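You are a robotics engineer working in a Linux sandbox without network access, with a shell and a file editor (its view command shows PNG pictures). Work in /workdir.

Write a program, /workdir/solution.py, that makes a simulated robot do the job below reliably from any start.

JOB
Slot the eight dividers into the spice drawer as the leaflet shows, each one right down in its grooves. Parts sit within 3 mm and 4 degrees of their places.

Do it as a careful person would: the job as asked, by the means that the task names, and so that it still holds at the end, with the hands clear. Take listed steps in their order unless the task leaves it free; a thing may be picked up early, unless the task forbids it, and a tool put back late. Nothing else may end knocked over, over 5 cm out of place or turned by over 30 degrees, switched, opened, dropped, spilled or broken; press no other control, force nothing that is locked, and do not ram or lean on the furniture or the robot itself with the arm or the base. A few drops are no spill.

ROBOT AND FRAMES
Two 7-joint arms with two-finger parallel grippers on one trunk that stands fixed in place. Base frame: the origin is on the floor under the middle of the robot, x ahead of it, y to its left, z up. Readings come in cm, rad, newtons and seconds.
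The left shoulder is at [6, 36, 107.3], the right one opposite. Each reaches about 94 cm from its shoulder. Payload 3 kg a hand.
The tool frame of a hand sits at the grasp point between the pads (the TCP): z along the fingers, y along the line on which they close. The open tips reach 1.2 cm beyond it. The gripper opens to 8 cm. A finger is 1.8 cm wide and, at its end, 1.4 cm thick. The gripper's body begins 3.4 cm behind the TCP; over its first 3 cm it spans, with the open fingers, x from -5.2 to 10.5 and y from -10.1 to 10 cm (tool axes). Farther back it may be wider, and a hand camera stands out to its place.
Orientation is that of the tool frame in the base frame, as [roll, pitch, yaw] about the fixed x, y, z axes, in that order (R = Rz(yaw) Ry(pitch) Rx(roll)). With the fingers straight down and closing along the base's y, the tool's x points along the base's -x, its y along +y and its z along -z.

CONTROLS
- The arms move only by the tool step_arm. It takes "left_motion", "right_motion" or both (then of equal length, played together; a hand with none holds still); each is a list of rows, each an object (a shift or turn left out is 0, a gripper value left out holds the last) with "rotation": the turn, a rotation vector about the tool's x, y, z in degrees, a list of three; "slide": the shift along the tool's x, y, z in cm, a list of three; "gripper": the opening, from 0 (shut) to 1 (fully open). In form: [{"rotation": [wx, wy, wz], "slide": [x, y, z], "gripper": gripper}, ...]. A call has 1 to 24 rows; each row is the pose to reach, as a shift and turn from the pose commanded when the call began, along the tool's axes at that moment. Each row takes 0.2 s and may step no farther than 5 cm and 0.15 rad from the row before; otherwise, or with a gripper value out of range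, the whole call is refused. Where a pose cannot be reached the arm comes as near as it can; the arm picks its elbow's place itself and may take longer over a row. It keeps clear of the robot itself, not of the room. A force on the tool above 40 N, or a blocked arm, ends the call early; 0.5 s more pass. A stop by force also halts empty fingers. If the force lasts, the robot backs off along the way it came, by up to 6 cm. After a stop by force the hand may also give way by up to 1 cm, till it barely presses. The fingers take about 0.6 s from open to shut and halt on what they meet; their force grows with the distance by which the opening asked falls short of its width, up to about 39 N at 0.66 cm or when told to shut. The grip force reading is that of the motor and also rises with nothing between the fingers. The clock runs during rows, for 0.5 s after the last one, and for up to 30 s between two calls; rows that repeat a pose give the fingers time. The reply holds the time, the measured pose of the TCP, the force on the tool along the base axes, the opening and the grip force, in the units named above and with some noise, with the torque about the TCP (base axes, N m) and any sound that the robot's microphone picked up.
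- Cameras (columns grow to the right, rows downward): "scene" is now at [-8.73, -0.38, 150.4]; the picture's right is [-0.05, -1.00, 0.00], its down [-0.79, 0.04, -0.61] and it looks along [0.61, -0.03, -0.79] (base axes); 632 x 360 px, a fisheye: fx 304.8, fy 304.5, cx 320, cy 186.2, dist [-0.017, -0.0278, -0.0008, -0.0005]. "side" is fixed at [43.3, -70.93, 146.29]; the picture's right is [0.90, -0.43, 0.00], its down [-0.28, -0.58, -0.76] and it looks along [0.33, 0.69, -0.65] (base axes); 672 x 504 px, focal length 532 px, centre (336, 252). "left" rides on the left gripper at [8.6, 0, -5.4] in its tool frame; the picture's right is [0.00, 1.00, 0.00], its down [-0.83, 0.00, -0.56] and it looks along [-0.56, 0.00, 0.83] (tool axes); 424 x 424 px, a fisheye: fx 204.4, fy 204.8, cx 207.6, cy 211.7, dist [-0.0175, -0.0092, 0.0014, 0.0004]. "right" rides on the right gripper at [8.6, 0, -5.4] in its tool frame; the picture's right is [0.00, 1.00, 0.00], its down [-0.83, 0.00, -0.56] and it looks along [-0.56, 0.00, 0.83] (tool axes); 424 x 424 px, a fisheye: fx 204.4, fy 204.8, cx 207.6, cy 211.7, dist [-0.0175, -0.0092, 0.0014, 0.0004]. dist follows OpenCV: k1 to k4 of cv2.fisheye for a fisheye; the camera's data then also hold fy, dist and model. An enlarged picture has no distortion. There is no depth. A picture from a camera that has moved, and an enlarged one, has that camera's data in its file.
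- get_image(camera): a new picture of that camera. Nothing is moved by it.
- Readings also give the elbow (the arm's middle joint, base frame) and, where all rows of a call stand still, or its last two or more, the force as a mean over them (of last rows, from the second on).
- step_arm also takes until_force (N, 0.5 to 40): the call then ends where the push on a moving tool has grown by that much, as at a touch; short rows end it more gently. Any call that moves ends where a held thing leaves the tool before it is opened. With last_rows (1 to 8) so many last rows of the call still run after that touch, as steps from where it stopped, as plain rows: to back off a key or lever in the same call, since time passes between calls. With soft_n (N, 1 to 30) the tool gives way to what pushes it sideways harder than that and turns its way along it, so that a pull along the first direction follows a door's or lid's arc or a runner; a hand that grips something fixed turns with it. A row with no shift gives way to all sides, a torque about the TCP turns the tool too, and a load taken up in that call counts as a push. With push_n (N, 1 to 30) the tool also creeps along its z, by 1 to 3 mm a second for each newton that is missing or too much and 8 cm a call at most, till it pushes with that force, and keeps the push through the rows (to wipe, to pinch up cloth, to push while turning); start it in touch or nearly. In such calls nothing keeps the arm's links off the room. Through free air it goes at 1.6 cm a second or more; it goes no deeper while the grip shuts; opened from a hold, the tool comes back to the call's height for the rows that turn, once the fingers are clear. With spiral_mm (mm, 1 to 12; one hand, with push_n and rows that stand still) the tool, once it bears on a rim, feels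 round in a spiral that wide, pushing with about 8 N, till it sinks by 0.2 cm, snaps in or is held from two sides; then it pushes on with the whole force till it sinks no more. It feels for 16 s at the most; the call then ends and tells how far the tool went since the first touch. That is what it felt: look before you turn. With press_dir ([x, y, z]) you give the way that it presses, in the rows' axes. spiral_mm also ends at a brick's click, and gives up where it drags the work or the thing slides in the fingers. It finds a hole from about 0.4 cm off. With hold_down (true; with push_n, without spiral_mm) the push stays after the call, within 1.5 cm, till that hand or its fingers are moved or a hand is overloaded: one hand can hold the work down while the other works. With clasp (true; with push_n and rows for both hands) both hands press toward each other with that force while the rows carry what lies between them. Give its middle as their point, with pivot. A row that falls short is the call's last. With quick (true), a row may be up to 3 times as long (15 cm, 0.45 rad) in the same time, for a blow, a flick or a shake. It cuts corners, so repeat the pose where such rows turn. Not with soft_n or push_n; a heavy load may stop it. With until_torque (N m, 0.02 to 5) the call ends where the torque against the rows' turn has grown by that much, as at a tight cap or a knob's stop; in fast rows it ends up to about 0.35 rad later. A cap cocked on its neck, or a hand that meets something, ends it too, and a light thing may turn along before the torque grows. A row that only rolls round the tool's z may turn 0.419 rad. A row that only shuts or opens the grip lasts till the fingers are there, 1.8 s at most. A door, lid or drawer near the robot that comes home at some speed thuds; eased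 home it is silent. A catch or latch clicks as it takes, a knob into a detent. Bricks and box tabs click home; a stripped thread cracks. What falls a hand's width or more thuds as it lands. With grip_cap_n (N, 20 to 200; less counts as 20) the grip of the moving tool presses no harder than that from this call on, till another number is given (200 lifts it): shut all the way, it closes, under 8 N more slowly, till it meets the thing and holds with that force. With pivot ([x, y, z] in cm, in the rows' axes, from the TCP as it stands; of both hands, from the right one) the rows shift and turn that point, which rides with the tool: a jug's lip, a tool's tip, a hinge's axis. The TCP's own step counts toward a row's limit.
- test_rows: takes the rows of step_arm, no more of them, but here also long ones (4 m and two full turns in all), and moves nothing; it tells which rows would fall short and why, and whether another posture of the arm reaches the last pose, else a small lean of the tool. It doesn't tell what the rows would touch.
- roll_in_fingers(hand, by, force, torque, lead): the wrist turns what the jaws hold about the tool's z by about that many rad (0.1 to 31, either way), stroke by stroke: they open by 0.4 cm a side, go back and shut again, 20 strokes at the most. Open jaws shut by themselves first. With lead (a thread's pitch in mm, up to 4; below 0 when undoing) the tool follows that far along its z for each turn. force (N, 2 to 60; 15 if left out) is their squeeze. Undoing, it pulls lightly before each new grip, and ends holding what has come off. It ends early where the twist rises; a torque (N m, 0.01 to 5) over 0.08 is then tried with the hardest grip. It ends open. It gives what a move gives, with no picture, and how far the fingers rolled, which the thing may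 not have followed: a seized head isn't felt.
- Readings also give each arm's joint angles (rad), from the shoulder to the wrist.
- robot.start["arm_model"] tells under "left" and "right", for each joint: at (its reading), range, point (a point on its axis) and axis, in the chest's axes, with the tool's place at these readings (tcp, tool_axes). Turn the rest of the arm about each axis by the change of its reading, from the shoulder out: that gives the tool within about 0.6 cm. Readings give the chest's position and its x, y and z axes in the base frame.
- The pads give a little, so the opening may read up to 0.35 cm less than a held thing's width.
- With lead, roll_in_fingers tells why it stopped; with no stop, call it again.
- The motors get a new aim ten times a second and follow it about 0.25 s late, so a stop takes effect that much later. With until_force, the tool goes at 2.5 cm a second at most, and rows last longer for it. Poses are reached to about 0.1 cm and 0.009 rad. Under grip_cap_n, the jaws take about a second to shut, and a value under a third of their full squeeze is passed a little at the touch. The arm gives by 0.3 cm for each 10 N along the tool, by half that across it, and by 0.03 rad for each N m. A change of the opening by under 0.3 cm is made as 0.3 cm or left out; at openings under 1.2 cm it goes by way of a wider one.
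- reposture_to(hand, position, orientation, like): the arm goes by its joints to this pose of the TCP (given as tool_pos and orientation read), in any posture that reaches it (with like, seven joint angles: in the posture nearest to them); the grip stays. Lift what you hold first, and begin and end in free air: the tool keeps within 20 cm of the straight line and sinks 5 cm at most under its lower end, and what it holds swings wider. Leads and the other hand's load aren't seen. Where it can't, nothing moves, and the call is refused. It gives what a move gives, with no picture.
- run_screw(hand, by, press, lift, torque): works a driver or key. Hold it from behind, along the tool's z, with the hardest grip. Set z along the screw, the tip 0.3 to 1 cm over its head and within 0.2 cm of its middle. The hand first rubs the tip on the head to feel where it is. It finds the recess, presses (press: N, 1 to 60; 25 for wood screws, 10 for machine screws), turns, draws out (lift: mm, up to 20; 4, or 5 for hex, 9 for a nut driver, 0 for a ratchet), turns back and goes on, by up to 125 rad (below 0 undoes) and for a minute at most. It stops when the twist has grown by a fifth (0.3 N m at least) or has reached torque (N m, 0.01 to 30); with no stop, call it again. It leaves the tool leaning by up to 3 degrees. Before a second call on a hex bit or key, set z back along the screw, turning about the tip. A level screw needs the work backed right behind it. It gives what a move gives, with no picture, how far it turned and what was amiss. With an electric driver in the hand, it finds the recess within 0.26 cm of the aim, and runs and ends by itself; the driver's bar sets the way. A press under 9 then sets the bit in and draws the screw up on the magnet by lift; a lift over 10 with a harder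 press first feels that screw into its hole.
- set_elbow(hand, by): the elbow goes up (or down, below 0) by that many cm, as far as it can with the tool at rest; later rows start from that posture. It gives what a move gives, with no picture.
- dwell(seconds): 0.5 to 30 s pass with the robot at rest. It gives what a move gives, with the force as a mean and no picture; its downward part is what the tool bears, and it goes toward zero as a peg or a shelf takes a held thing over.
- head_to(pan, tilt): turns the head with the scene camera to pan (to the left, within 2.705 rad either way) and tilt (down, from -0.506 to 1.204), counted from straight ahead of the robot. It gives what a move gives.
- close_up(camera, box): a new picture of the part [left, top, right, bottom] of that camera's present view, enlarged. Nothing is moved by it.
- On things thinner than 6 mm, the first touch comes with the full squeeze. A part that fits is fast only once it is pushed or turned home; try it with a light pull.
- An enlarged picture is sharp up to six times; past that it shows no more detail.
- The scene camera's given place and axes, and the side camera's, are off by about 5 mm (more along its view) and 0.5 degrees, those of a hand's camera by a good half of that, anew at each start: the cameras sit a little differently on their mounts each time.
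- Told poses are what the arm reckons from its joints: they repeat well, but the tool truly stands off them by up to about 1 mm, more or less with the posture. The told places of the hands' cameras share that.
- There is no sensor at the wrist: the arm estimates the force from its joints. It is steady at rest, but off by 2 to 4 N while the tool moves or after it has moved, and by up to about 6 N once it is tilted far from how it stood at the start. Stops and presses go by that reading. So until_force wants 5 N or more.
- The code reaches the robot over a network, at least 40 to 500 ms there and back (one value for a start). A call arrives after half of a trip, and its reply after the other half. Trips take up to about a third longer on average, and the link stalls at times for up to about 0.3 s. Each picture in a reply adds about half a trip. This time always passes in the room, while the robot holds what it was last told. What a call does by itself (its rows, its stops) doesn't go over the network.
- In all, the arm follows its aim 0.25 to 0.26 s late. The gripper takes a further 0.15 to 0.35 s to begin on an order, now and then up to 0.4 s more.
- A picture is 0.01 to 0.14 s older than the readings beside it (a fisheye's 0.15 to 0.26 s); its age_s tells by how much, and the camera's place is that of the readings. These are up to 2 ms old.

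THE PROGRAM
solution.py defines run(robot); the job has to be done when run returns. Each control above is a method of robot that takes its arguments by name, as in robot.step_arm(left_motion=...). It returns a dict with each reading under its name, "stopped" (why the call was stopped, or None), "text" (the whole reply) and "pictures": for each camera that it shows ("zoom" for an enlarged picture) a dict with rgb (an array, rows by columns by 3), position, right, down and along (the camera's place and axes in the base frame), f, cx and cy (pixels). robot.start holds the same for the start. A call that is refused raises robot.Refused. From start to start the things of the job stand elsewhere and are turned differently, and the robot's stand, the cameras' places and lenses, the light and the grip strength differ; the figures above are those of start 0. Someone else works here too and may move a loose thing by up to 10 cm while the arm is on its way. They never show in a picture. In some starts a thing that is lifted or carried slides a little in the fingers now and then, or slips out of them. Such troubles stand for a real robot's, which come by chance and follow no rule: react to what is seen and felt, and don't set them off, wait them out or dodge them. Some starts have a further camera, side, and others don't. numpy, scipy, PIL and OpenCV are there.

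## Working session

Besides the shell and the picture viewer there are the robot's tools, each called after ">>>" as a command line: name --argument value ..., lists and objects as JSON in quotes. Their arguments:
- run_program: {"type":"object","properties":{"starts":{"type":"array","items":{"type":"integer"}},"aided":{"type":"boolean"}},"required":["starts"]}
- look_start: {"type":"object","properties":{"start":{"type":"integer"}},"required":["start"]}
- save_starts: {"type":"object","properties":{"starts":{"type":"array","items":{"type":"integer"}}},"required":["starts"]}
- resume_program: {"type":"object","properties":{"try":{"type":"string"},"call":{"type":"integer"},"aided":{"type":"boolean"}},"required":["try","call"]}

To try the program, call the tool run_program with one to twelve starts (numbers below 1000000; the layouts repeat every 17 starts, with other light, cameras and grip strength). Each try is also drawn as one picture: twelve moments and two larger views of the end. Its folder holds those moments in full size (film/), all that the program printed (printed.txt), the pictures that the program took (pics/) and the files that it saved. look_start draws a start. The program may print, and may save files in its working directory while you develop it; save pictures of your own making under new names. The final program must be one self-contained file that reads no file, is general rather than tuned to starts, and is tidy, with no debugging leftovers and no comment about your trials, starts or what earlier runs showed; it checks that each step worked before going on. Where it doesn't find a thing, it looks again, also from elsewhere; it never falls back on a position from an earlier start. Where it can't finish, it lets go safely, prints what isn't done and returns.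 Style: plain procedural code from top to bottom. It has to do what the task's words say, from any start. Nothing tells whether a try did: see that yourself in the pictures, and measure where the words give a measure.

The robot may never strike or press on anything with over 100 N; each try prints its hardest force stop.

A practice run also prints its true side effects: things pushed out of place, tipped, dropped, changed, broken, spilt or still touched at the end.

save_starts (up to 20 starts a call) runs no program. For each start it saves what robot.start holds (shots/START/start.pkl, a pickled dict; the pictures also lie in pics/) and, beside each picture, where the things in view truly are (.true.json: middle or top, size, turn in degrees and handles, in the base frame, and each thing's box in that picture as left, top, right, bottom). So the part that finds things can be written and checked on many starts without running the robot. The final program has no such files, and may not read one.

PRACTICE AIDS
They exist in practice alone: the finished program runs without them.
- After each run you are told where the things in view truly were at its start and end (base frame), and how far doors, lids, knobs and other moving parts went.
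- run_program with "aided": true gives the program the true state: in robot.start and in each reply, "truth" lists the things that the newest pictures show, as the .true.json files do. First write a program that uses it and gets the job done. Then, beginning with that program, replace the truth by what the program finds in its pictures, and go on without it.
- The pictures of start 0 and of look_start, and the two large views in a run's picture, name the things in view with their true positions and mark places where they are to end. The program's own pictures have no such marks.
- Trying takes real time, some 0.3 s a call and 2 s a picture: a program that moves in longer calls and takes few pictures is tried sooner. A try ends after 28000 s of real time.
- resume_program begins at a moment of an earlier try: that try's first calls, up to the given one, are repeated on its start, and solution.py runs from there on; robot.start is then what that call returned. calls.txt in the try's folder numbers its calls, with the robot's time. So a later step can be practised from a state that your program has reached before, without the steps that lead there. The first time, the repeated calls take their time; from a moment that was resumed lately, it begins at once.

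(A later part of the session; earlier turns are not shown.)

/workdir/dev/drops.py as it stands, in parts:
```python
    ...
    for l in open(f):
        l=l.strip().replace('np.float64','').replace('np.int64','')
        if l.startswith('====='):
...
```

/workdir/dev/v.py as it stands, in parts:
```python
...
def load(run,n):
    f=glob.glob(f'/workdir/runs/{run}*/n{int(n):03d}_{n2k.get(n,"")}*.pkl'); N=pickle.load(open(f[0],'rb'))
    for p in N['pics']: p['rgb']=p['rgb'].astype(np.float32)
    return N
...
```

```bash
cd /workdir; f() { sed 's/np.float64//g' | grep -v "^ *tried\|^ *flips" | cut -c1-200; }; sed -n '384,402p' runs/019_start0/log.txt | f; echo; awk '/^meeting/{n++} n==2' runs/019_start0/log.txt | f | head -32; tail -5 runs/019_start11/calls.txt | cut -c1-400; ls runs/019_start11 | grep -v pkl
```

```text
locate drawer (72.59 4.05 74.05 | -126.42 -0.10 -0.25) 0.87 [ 0.18  0.02  0.05 -0.44 -0.17 -0.77]
held short 0.58 [ 0.11  0.15 -0.08  0.12  6.7  -0.4 ] in drawer (5.48 6.71 14.69 | -89.97 3.95 0.28)
  move right (77.09 -6.01 85.25 | 143.81 -11.06 0.02) err [ 0.01  0.03 -0.03  0.11  0.5  -0.46] [0.6, -0.1, 0.0] [-0.1, -0.13, -0.01] 0.58 38.7 None 
  move right (77.09 -6.01 84.55 | 143.81 -11.06 0.02) err [-0.06  0.01  0.03 -0.09  0.6  -0.46] [1.7, 0.6, 0.6] [-0.1, -0.01, -0.04] 0.58 39.2 None 
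locate drawer (72.59 4.05 74.05 | -126.39 -0.08 -0.22) 0.76 [ 0.   -0.01  0.05 -0.38 -0.14  0.04]
held short 0.65 [ 0.05 -0.01 -0.02 -0.01  0.58 -0.02] in drawer (5.62 6.80 11.44 | -89.77 0.64 0.01)
  move right (77.11 -6.03 84.55 | 143.84 -11.35 0.01) err [ 0.09  0.06 -0.07 -0.1  -0.49  0.19] [1.2, 0.5, -0.4] [-0.11, -0.04, 0.06] 0.58 39.0 None 
  move right (77.11 -6.03 84.55 | 143.84 -11.35 0.01) err [ 0.07 -0.01  0.08 -0.1  -0.49  0.19] [1.5, 0.3, -0.6] [-0.12, 0.0, 0.09] 0.58 38.8 None 
  move right (77.11 -6.03 84.55 | 143.84 -11.35 0.01) err [-0.08  0.01  0.01  0.44  0.21  0.29] [0.2, 1.9, -1.0] [-0.09, -0.21, -0.06] 0.58 39.1 None 
  move right (77.10 -6.03 82.45 | 143.84 -11.35 0.01) err [ 0.06 -0.01 -0.05  0.08  0.21 -0.5 ] [-0.3, 1.9, -0.2] [-0.25, -0.06, 0.06] 0.58 38.9 None 
locate drawer (72.62 4.03 74.02 | -126.45 -0.04 -0.09) 0.69 [-0.01  0.04  0.02 -0.17 -0.07 -0.1 ]
held short 0.63 [ 0.03 -0.02 -0.09  0.11  1.42 -0.47] in drawer (5.59 6.92 9.35 | -89.94 0.81 0.00)
  move right (77.12 -6.05 78.60 | 144.08 -12.04 -0.10) err [-0.42 -0.01 -2.15 -0.55  0.82 -0.09] [0.8, 0.9, 0.8] [-0.25, -0.2, 0.05] 0.58 38.9 stopped in row 8 (right hand): the force on the tool chan
  move right (77.15 -6.07 80.49 | 144.13 -11.57 0.21) err [-0.06  0.   -0.28  0.04 -0.    0.2 ] [-2.5, -0.2, 6.2] [-0.27, -0.18, 0.03] 0.58 38.8 None 
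down (5.59 6.93 7.66 | -90.00 0.47 0.29)
TROUBLE the divider stops short of the drawer's floor

meeting 0.75 [ 0.86  0.05  0.06 -0.15 -0.73  9.7 ]
  move right (68.20 -1.82 99.47 | 46.07 -35.17 29.42) err [ 0.02  0.07 -0.07 -0.18  0.15  0.31] [1.1, 1.6, 0.3] [-0.12, -0.19, 0.07] 2.16 0.0 None 
  move right (68.19 0.15 97.48 | 46.07 -35.17 29.42) err [-0.03 -0.08  0.04  0.43 -0.09 -0.29] [1.3, 2.7, -0.7] [-0.2, -0.16, -0.01] 2.16 0.0 None 
  move right (68.19 0.15 97.48 | 46.07 -35.17 29.42) err [-0.05  0.05 -0.07 -0.12  0.19  0.43] [1.2, 3.1, -0.9] [-0.1, -0.21, 0.04] 2.16 0.0 None 
  move right (68.19 0.15 97.48 | 46.07 -35.17 29.42) err [-0.   -0.01  0.04 -0.12 -0.59 -0.02] [1.8, 2.5, 0.0] [-0.12, -0.01, 0.03] 2.16 0.1 None 
  move right (68.19 0.15 97.48 | 46.07 -35.17 29.42) err [ 0.03 -0.02  0.04 -0.06  0.46 -0.45] [1.5, 2.1, -0.2] [-0.08, -0.1, 0.13] 2.16 0.1 None 
  grip right 0.61 38.7 [0.9, 2.4, 0.1] None
  grip left 6.05 0.1 [-0.9, -0.8, -1.7] None
  move left (71.08 8.23 103.19 | 180.00 -0.17 45.18) err [-0.03 -0.01 -0.02 -0.   -0.    0.  ] [-0.8, -1.3, -3.5] [-0.24, -0.01, 0.11] 6.05 0.1 None 
  move left (71.07 15.34 110.25 | 180.00 -0.17 45.18) err [ 0.08 -0.    0.01 -0.2  -0.14  0.57] [-0.8, -0.7, -1.7] [-0.02, -0.01, 0.01] 6.05 0.1 None 
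  move left (52.00 46.00 108.00 | 0.00 0.00 0.00) err [ -9.21 -14.82  -1.08  30.85 -28.45 149.88] [-0.7, 0.8, -1.6] [-0.06, -0.11, 0.02] 6.05 0.0 None 
  move left (52.00 46.00 108.00 | 0.00 0.00 0.00) err [ 0.04 -0.01 -0.06  0.36 -0.7  -0.06] [-0.6, -1.4, -1.3] [0.25, -0.02, 0.06] 6.05 0.1 None 
  move right (73.82 -7.33 87.90 | -48.69 0.46 -0.05) err [  1.69   0.12  -1.68 -10.09   9.71 -32.11] [0.1, 1.0, -0.6] [-0.18, -0.15, 0.04] 0.61 38.6 None 
  move right (73.82 -7.33 87.90 | -48.69 0.46 -0.05) err [-0.03  0.02 -0.02  0.66 -0.5   0.57] [-0.1, 1.5, -0.8] [-0.2, -0.09, -0.02] 0.61 38.7 None 
locate drawer (73.50 1.67 74.01 | -138.56 -0.07 -0.07) 0.87 [-0.11 -0.01  0.01 -0.12 -0.13  0.23]
held short 0.69 [ 0.21  0.05  0.11  0.02  3.06 -0.39] in drawer (5.76 6.78 14.97 | -90.67 1.81 0.37)
  move right (74.03 -7.30 85.15 | -48.34 1.98 -0.06) err [ 0.06 -0.06  0.07 -0.93  0.05 -0.71] [0.6, -0.1, -0.3] [-0.1, -0.13, -0.06] 0.61 39.0 None 
  move right (74.03 -7.30 84.45 | -48.34 1.98 -0.06) err [-0.06 -0.01 -0.05  0.25  0.04  0.29] [1.3, 0.7, -1.2] [-0.11, -0.06, -0.06] 0.61 39.1 None 
locate drawer (73.51 1.64 74.03 | -138.58 0.00 -0.02) 0.88 [ 0.02  0.03  0.03 -0.03  0.   -0.04]
held short 0.63 [0.01 0.01 0.06 0.01 0.43 0.01] in drawer (5.58 6.94 11.58 | -90.13 0.17 0.23)
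  move right (74.03 -7.33 82.31 | -48.36 2.18 0.02) err [ 0.01  0.    0.02  0.39 -0.3   0.25] [0.9, 0.6, 0.6] [-0.22, -0.15, 0.04] 0.61 39.1 None 
locate drawer (73.49 1.64 74.02 | -138.65 0.04 0.08) 0.88 [ 0.01 -0.01  0.02  0.15  0.08 -0.12]
held short 0.58 [-0.01  0.01 -0.05  0.01 -0.46  0.02] in drawer (5.58 6.93 9.33 | -90.06 -0.19 0.27)
  move right (74.00 -7.31 78.46 | -48.44 1.81 0.07) err [ 0.02  0.01 -2.82  0.47  0.33  0.11] [0.5, 1.7, 0.6] [-0.26, -0.1, 0.2] 0.61 39.2 stopped in row 6 (right hand): the force on the tool changed 
  move right (74.05 -7.36 80.98 | -48.51 2.01 -0.21) err [ 0.01  0.01 -0.29 -0.2   0.2   0.1 ] [-0.9, 0.3, 6.0] [-0.24, -0.05, 0.12] 0.61 39.0 None 
  move right (74.00 -7.31 78.46 | -48.44 1.81 0.07) err [ 0.04  0.03 -2.8   0.46  0.63  0.41] [0.6, 1.0, -0.2] [-0.18, 0.01, 0.02] 0.61 39.3 stopped in row 3 (right hand): the force on the tool change
  move right (74.05 -7.33 80.96 | -48.68 2.18 -0.21) err [-0.01 -0.01 -0.29  0.01  0.2  -0.3 ] [-1.1, -1.2, 6.0] [-0.2, 0.02, -0.07] 0.61 39.4 None 
  move right (74.00 -7.31 78.46 | -48.44 1.81 0.07) err [ 0.02  0.01 -2.79  0.48  0.63 -0.19] [0.9, 0.6, 0.1] [-0.15, -0.06, -0.04] 0.61 39.4 stopped in row 4 (right hand): the force on the tool chang
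  move right (74.05 -7.36 80.95 | -48.33 2.18 -0.21) err [ 0.01 -0.   -0.29 -0.72 -0.1   0.1 ] [-0.9, 0.0, 5.9] [-0.03, 0.0, -0.1] 0.61 39.5 None 
  move right (74.00 -7.31 78.46 | -48.44 1.81 0.07) err [ 0.02  0.02 -2.78 -0.05  0.53  0.11] [0.7, 0.9, 0.2] [-0.08, -0.08, -0.04] 0.61 39.2 stopped in row 3 (right hand): the force on the tool chang
  move right (74.05 -7.35 80.94 | -48.51 2.12 0.09) err [-0.    0.02 -0.29 -0.21  0.3   0.3 ] [-0.4, -0.2, 5.0] [-0.03, -0.05, -0.06] 0.61 39.2 None 
down (5.57 6.99 8.27 | -90.24 -0.48 -0.14)
439 1054.6 s step_arm
440 1056.1 s step_arm
441 1057.7 s step_arm
442 1059.0 s step_arm
443 1063.1 s step_arm
calls.txt
film
film.png
log.txt
pics
printed.txt
solution.py
```

```bash
cd /workdir; python3 - <<'EOF'
import pickle,numpy as np,glob
np.set_printoptions(precision=3,suppress=True,linewidth=150)
s=pickle.load(open(glob.glob('shots/0/start.pkl')[0],'rb'))
for h in ('left','right'):
    m=s['arm_model'][h]
    for k in m: print(h,k,np.array(m[k]).tolist())
EOF
```

```text
left at [0.09634, 0.1693, 0.10542, 1.96786, -0.02112, 1.00566, 0.21136]
left range [[-2.86234, 2.86234], [-1.72788, 1.72788], [-2.86234, 2.86234], [0.10472, 3.03687], [-2.86234, 2.86234], [-0.57596, 3.12414], [-3.64774, 2.07694]]
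left point [[6.0, 36.0, 0.0], [6.0, 36.0, 0.0], [11.3, 35.49, 31.15], [19.26, 33.85, 29.77], [55.33, 26.28, 16.16], [55.33, 26.28, 16.16], [63.93, 24.44, 5.46]]
left axis [[0.0, 0.0, -1.0], [0.0961, 0.9954, 0.0], [-0.1677, 0.0162, -0.9857], [0.1988, 0.9799, -0.0177], [-0.8257, 0.1772, 0.5356], [0.2099, 0.9777, 0.0001], [0.0, -0.0001, 1.0]]
left slides [False, False, False, False, False, False, False]
left tcp [63.93, 24.44, -4.54]
left tool_axes [[-1.0, 0.0002, 0.0], [0.0002, 1.0, 0.0001], [0.0, 0.0001, -1.0]]
right at [0.196, -0.16738, 0.09529, 2.1958, 0.01798, 1.11265, 0.28257]
right range [[-2.86234, 2.86234], [-1.72788, 1.72788], [-2.86234, 2.86234], [0.10472, 3.03687], [-2.86234, 2.86234], [-0.57596, 3.12414], [-3.64774, 2.07694]]
right point [[6.0, -36.0, 0.0], [6.0, -36.0, 0.0], [0.83, -37.03, 31.16], [8.62, -34.68, 32.53], [45.16, -23.93, 22.94], [45.16, -23.93, 22.94], [53.61, -21.48, 12.23]]
right axis [[0.0, 0.0, 1.0], [-0.1948, 0.9808, 0.0], [-0.1635, -0.0325, 0.986], [-0.286, 0.9581, -0.0159], [0.8613, 0.2498, -0.4424], [-0.2783, 0.9605, 0.0003], [-0.0002, 0.0002, -1.0]]
right slides [False, False, False, False, False, False, False]
right tcp [53.61, -21.48, 2.23]
right tool_axes [[-1.0, 0.0006, 0.0002], [0.0006, 1.0, 0.0002], [-0.0002, 0.0002, -1.0]]
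```

```bash
cd /workdir; grep -B2 "^meeting\|^closer" runs/019_start0/log.txt | grep -v move | cut -c1-120; ls runs/019_start0 | grep -E "held|meet|closer" | tail -32 | tr '\n' ' '; cat dev/v.py
```

```text
   flips [17.8 -0.8 -0.5 -0.4]
closer 0.88 [-0.01 -0.03 -0.01  0.46  0.08 -0.63]
--
   tried [0.62 0.59 0.29 0.3 ]
   flips [ 4.3 -1.5 -1.6 -1.5]
meeting 0.88 [-0.33  0.08 -0.28 -0.68 -5.83 -0.78]
--
   flips [2.7 0.6 1.5 0.1]
closer 0.54 [-0.01  0.   -0.    0.64  0.17 -0.32]
--
   tried [0.55 0.55 0.23 0.27]
   flips [ 0.7 -0.8 -1.5 -1.3]
meeting 0.75 [ 0.86  0.05  0.06 -0.15 -0.73  9.7 ]
--
   flips [ 5.7  0.1  0.2 -0.1]
closer 0.85 [ 0.01 -0.05 -0.02  0.84 -0.52  0.38]
--
   flips [3.4 1.4 0.5 0. ]
closer 0.9 [ 0.01  0.04 -0.01 -0.53 -0.22 -0.43]
n087_held.pkl n090_held.pkl n098_closer.pkl n100_meeting.pkl n107_held.pkl n110_held.pkl n113_held.pkl n116_held.pkl n119_held.pkl n122_held.pkl n127_held.pkl n130_held.pkl n133_held.pkl n137_closer.pkl n139_meeting.pkl n142_held.pkl n145_held.pkl n148_held.pkl n151_held.pkl n154_held.pkl n157_held.pkl n160_held.pkl n163_held.pkl n166_held.pkl n170_closer.pkl n173_held.pkl n176_held.pkl n179_held.pkl n188_closer.pkl n191_held.pkl n194_held.pkl n197_held.pkl # v.py run n1 n2 ... : overlay of notes
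from h import *
import sys
def load(run,n):
    f=glob.glob(f'/workdir/runs/{run}*/n{int(n):03d}_{n2k.get(n,"")}*.pkl'); N=pickle.load(open(f[0],'rb'))
    for p in N['pics']: p['rgb']=p['rgb'].astype(np.float32)
    return N
n2k={}
def note_(run,tag):
    n,_,k=tag.partition(':')
    N=pickle.load(open(sorted(glob.glob(f'/workdir/runs/{run}*/n{int(n):03d}_{k}*.pkl'))[0],'rb'))
    for p in N['pics']: p['rgb']=p['rgb'].astype(np.float32)
    return N
if __name__=='__main__':
    ims=[]
    for tag in sys.argv[2:]:
        N=note_(sys.argv[1],tag)
        for p in N['pics']: ims.append(draw(p,N.get('group',N['scene']),N['scene'],1.3))
    sheet(ims,3,'/workdir/view/a.png')
```

```bash
cd /workdir; ls; wc -l src/*.py solution.py; cat build.sh
```

```text
__pycache__
build.sh
dev
pics
runs
shots
solution.py
src
start0
view
   124 src/10_head.py
   104 src/20_shapes.py
   366 src/30_see.py
   158 src/40_robot.py
   229 src/50_plan.py
   476 src/60_job.py
  1491 solution.py
  2948 total
#!/bin/bash
# build.sh dev|final
cd /workdir
if [ "$1" = final ]; then cat src/*.py | grep -v '# DBG$' | python3 -c "import sys,re; sys.stdout.write(re.sub(r'\n{4,}','\n\n\n',sys.stdin.read()).rstrip()+'\n')" > solution.py
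else cat src/*.py > solution.py; [ -n "$2" ] && cat "$2" >> solution.py; fi
python3 -m py_compile solution.py && wc -l solution.py
```

```bash
cd /workdir; cat src/10_head.py src/20_shapes.py
```

```text
"""Slot the eight dividers into the spice drawer as its leaflet shows.

The drawer, the two stands and the dividers are found by fitting their shapes to the edges in the pictures.
The drawer is drawn into reach, the dividers go in in the leaflet's order (long, cross, short), each is
checked in its place, and the drawer is slid back. Lengths are in cm, poses are 4 x 4 matrices in the base frame.
"""
import itertools

import cv2
import numpy as np
from numpy.linalg import inv, norm
from scipy.ndimage import gaussian_filter1d, maximum_filter1d
from scipy.spatial.transform import Rotation

# The furniture and the parts. The drawer's frame lies on the table under the middle of its inside, with x to the
# right as seen from its front. A divider's frame lies in the middle of its top edge, with x along it.
TABLE = 74.0
FLOOR, RIM, PANEL, BASE = 0.8, 6.0, 6.8, 0.9
HALF_WIDE, HALF_DEEP = 17.0, 11.6
COLUMNS, ROWS = 5.6 * np.arange(-2, 3), np.array([-3.8, 3.8])
HEIGHT, THICK, GROOVE, CHAMFER, CORNER = 5.0, 0.6, 0.66, 0.15, 0.2
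TOP = FLOOR + HEIGHT
LENGTH = {"long": 33.9, "cross": 23.1, "short": 9.3}
SLOTS = {"long": COLUMNS, "cross": ROWS, "short": np.array([3.1])}
LANES = (-6.75, -2.25, 2.25, 6.75)

# The four ways round in which a divider has the same outline but for its slots.
FLIPS = [np.array([[x, 0, 0, 0], [0, x * z, 0, 0], [0, 0, z, (z - 1) * HEIGHT / 2], [0, 0, 0, 1]])
         for z in (1, -1) for x in (1, -1)]

# The leaflet: kind, place and heading in the drawer of each divider, step by step.
LEAFLET = ([("long", 0.0, y, 0) for y in ROWS]
           + [("cross", COLUMNS[i], 0.0, 90) for i in (0, 1, 2, 4)]
           + [("short", COLUMNS[3], 6.9, -90), ("short", COLUMNS[3], -6.9, 90)])

# Where a divider may be held, counted from its middle toward the hand's camera, with the drawback of each spot,
# and how far under its top edge the grasp point lies.
HOLDS = {"long": ((2.8, 0), (8.4, 0.5), (-2.8, 0.5), (14, 5)), "cross": ((5.7, 0), (7.5, 0.7), (9.5, 2.5), (2.2, 5)),
         "short": ((0, 0), (1.4, 1.5), (2.6, 1))}
BITE = 0.9

# Where a divider that lies flat may be taken across its height.
FLAT_HOLDS = {"long": (2.8, 8.4, 13, 15.8), "cross": (1.5, 5.7, 8, 10.4), "short": (2.2, 3.7)}

# The robot. SIDE is +1 for the left arm, and DOWN is the tool with its fingers down and its camera toward -x.
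SIDE = {"left": 1, "right": -1}
DOWN = np.diag([-1.0, 1.0, -1.0, 1.0])

# What the faces are made of, and their tones (log brightness, warmth, greenness) when upright and when level.
WOOD, FELT, GREEN, BAMBOO, DARK, STEEL, SHADE, DESK, HAND, SLOT, BLOCK = range(11)
TONE = np.array([[[4.42, 0.79, 0.03], [4.88, 0.65, 0.07]], [[4.30, 0.03, 0.03]] * 2, [[4.30, 0.44, 0.30]] * 2,
                 [[4.45, 0.78, 0.14], [5.10, 0.57, 0.125]], [[3.90, 0.76, 0.01], [4.40, 0.68, 0.0]],
                 [[4.90, 0.10, 0.03]] * 2, [[3.70, 0.70, 0.02]] * 2, [[4.75, 0.65, 0.04]] * 2, [[5.0, 0.0, 0.0]] * 2,
                 [[3.90, 0.78, 0.14]] * 2, [[3.89, 0.77, 0.04], [4.70, 0.71, 0.05]]])
TONE_SPREAD = np.array([0.3, 0.12, 0.04])
TO_TONE = np.array([[1 / 3, 1.0, -0.5], [1 / 3, 0.0, 1.0], [1 / 3, -1.0, -0.5]])

# How far a fit may move a thing along and about its own axes (cm, rad), as standard deviations.
ON_TABLE = np.array([3.0, 3.0, 0.08, 0.002, 0.002, 0.2])
ROUGHLY_ON_TABLE = np.array([3.0, 3.0, 0.3, 0.006, 0.006, 0.2])
IN_LANE = np.array([0.5, 0.08, 0.03, 0.03, 0.002, 0.008])
IN_GROOVES = np.array([0.05, 0.03, 0.5, 0.002, 0.03, 0.002])
IN_FINGERS = np.array([1.0, 0.1, 0.3, 0.001, 0.05, 0.005])
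LOOSE = np.array([0.5, 0.5, 0.5, 0.1, 0.1, 0.1])
CAMERA_PLAY = np.array([0.3, 0.3, 0.3, 0.006, 0.006, 0.006])
import pickle  # DBG
LOG, KEPT = open('log.txt', 'w'), []  # DBG
def log(*a): LOG.write(' '.join(map(str, a)) + '\n'); LOG.flush()  # DBG
def say(p): return '(%.2f %.2f %.2f | %.2f %.2f %.2f)' % (*p[:3, 3], *Rotation.from_matrix(p[:3, :3]).as_euler('xyz', degrees=True)[::-1])  # DBG
def keep(pic): KEPT.append(pic); pic['n'] = len(KEPT) - 1  # DBG
def note(name, **what):  # DBG
    light = lambda p: {k: (v.astype(np.uint8) if k == 'rgb' else v) for k, v in p.items()}  # DBG
    what['pics'] = [light(p) for p in what.get('pics', [])]  # DBG
    pickle.dump(what, open('n%03d_%s.pkl' % (len(KEPT), name), 'wb'))  # DBG


# ---------------------------------------------------------------- poses

def frame(x=0.0, y=0.0, z=0.0, yaw=0.0, pitch=0.0, roll=0.0):
    """The pose at this place, turned by these angles in degrees."""
    pose = np.eye(4)
    pose[:3, :3] = Rotation.from_euler("xyz", [roll, pitch, yaw], degrees=True).as_matrix()
    pose[:3, 3] = x, y, z
    return pose


def nudge(step):
    """The pose given by a shift and a rotation vector."""
    pose = np.eye(4)
    pose[:3, :3] = Rotation.from_rotvec(step[3:]).as_matrix()
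    pose[:3, 3] = step[:3]
    return pose


def step_between(start, end):
    """The shift and rotation vector, along the first pose's axes, that lead to the second."""
    change = inv(start) @ end
    return np.append(change[:3, 3], Rotation.from_matrix(change[:3, :3]).as_rotvec())


def place(pose, points):
    return np.asarray(points, float) @ pose[:3, :3].T + pose[:3, 3]


def raised(pose, by):
    return frame(z=by) @ pose


def yaw_of(pose):
    return np.degrees(np.arctan2(pose[1, 0], pose[0, 0]))


def levelled(pose, z=TABLE):
    return frame(pose[0, 3], pose[1, 3], z, yaw_of(pose))


def wrapped(angle):
    return (angle + 180) % 360 - 180


def unit(vectors):
    return vectors / np.maximum(norm(vectors, axis=-1, keepdims=True), 1e-9)


# ---------------------------------------------------------------- shapes

def board(axis, along, across, height, stuff, chamfers=(0, 0, 0, 0), ends=None):
    """An upright convex board that runs along x (axis 0) or y; its chamfers go round from the first low corner."""
    (a, b), (near, far), (low, high), c = sorted(along), sorted(across), height, chamfers
    ring = [(a, low + c[0]), (a + c[0], low), (b - c[1], low), (b, low + c[1]),
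            (b, high - c[2]), (b - c[2], high), (a + c[3], high), (a, high - c[3])]
    ring = np.array([p for p, q in zip(ring, ring[1:] + ring[:1]) if p != q], float)
    order = [axis, 1 - axis, 2]
    front, back = (np.insert(ring, 1, side, axis=1)[:, order] for side in (near, far))
    run = unit(np.roll(ring, -1, 0) - ring)
    normals = np.vstack([np.column_stack([run[:, 1], 0 * run[:, 0], -run[:, 0]]), [[0, -1, 0], [0, 1, 0]]])[:, order]
    planes = np.column_stack([normals, np.append((normals[:-2] * front).sum(1), [-near, far])])
    pairs = (front, np.roll(front, -1, 0)), (back, np.roll(back, -1, 0)), (front, back)
    faces = np.where(abs(normals[:, axis]) > 0.9, stuff if ends is None else ends, stuff)
    return np.resize(planes, (10, 4)), np.resize(faces, 10), np.concatenate([np.stack(p, 1) for p in pairs])


def thing(kind, boards, pose=None):
    """A rigid thing made of boards; its pose is None as long as it has not been found."""
    planes, faces, edges = zip(*boards)
    corners = np.concatenate(edges).reshape(-1, 3)
    return {"kind": kind, "pose": pose, "planes": np.array(planes, np.float32), "faces": np.array(faces),
            "edges": np.concatenate(edges), "low": corners.min(0), "high": corners.max(0)}


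def pieces(half, gaps):
    """The stretches that are left of a length when grooves are cut at these places."""
    return list(zip([-half, *(gaps + GROOVE / 2)], [*(gaps - GROOVE / 2), half]))


def make_drawer():
    boards = [board(0, (-HALF_WIDE, HALF_WIDE), (-HALF_DEEP, HALF_DEEP), (0, FLOOR), FELT),
              board(0, (-18.8, 18.8), (-13.99, -12.4), (0, PANEL), WOOD),
              board(0, (-18.8, 18.8), (-14.0, -13.99), (0, PANEL), GREEN),
              board(0, (-5.95, 5.95), (-16.2, -15.5), (3.35, 4.05), STEEL)]
    walls = (0, HALF_WIDE, HALF_DEEP, COLUMNS), (1, HALF_DEEP - 0.4, HALF_WIDE, ROWS)
    for side, (axis, half, out, grooves) in itertools.product((-1, 1), walls):
        boards.append(board(axis, (-half - 0.8, half + 0.8), (side * out, side * (out + 0.8)), (0, RIM), WOOD))
        boards.append(board(axis, (1 - half, half - 1), (side * out, side * (out - 0.004)), (0, RIM - 0.01), SHADE))
        boards += [board(axis, piece, (side * out, side * (out - 0.4)), (FLOOR, RIM), WOOD,
                         (0, 0, CHAMFER, CHAMFER), SHADE) for piece in pieces(half, grooves)]
    return thing("drawer", boards)


def make_divider(kind):
    across, boards = (-THICK / 2, THICK / 2), []
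    for i, piece in enumerate(pieces(LENGTH[kind] / 2, SLOTS[kind])):
        first, last = CORNER * (i == 0), CORNER * (i == len(SLOTS[kind]))
        chamfers = (first, last, last or CHAMFER, first or CHAMFER)
        chamfers = chamfers if kind == "long" else chamfers[::-1]
        boards.append(board(0, piece, across, (-HEIGHT, 0), BAMBOO, chamfers, SLOT if kind == "long" else None))
    bridge = (-HEIGHT, -HEIGHT / 2) if kind == "long" else (-HEIGHT / 2, 0)
    boards += [board(0, (x - GROOVE / 2, x + GROOVE / 2), across, bridge, BAMBOO) for x in SLOTS[kind]]
    return thing(kind, boards)


def make_stand(half, blocks):
    boards = [board(0, (-8.95, 8.95), (-half, half), (0, BASE), DARK)]
    for x, y, side in itertools.product(LANES, blocks, (-1, 1)):
        boards.append(board(1, (y - 1.08, y + 1.08), (x + side * 0.41, x + side * 1.26), (BASE, 2.5), BLOCK))
    return thing("stand", boards)


def make_hand(pose, opening):
    """A generous outline of the gripper: what lies behind it in a picture is not used."""
    boards = [board(0, (-2.6, 2.6), (-10.3, 10.3), (-12, -3.2), HAND)]
    for side in (-1, 1):
        inner = side * opening / 2
        boards.append(board(0, (-1.15, 1.15), (inner, inner + side * 1.9), (-1.2, 1.5), HAND))
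        boards.append(board(0, (-1.3, 1.3), (inner + side * 0.5, inner + side * 3.1), (-3.3, -0.3), HAND))
    return thing("hand", boards, pose)


def handle(pose):
    """A thing without edges: at the head of a group, it gives the axes along and about which the group is moved."""
    return {"pose": pose, "edges": np.zeros((0, 2, 3))}


def corners_of(item, pose=None):
    """The eight corners of the box round a thing."""
    return place(item["pose"] if pose is None else pose, list(itertools.product(*zip(item["low"], item["high"]))))


def centre_of(item):
    return corners_of(item).mean(0)


def apart(item, pose):
    """How far the farthest corner of a thing is from where it would be at this pose."""
    return norm(corners_of(item) - corners_of(item, pose), axis=1).max()


def but(part, things):
    return [item for item in things if item is not part]


def move_together(group, pose):
    """Gives the first thing of the group this pose and takes the others along."""
    change = pose @ inv(group[0]["pose"])
    for item in group:
        item["pose"] = change @ item["pose"]
```

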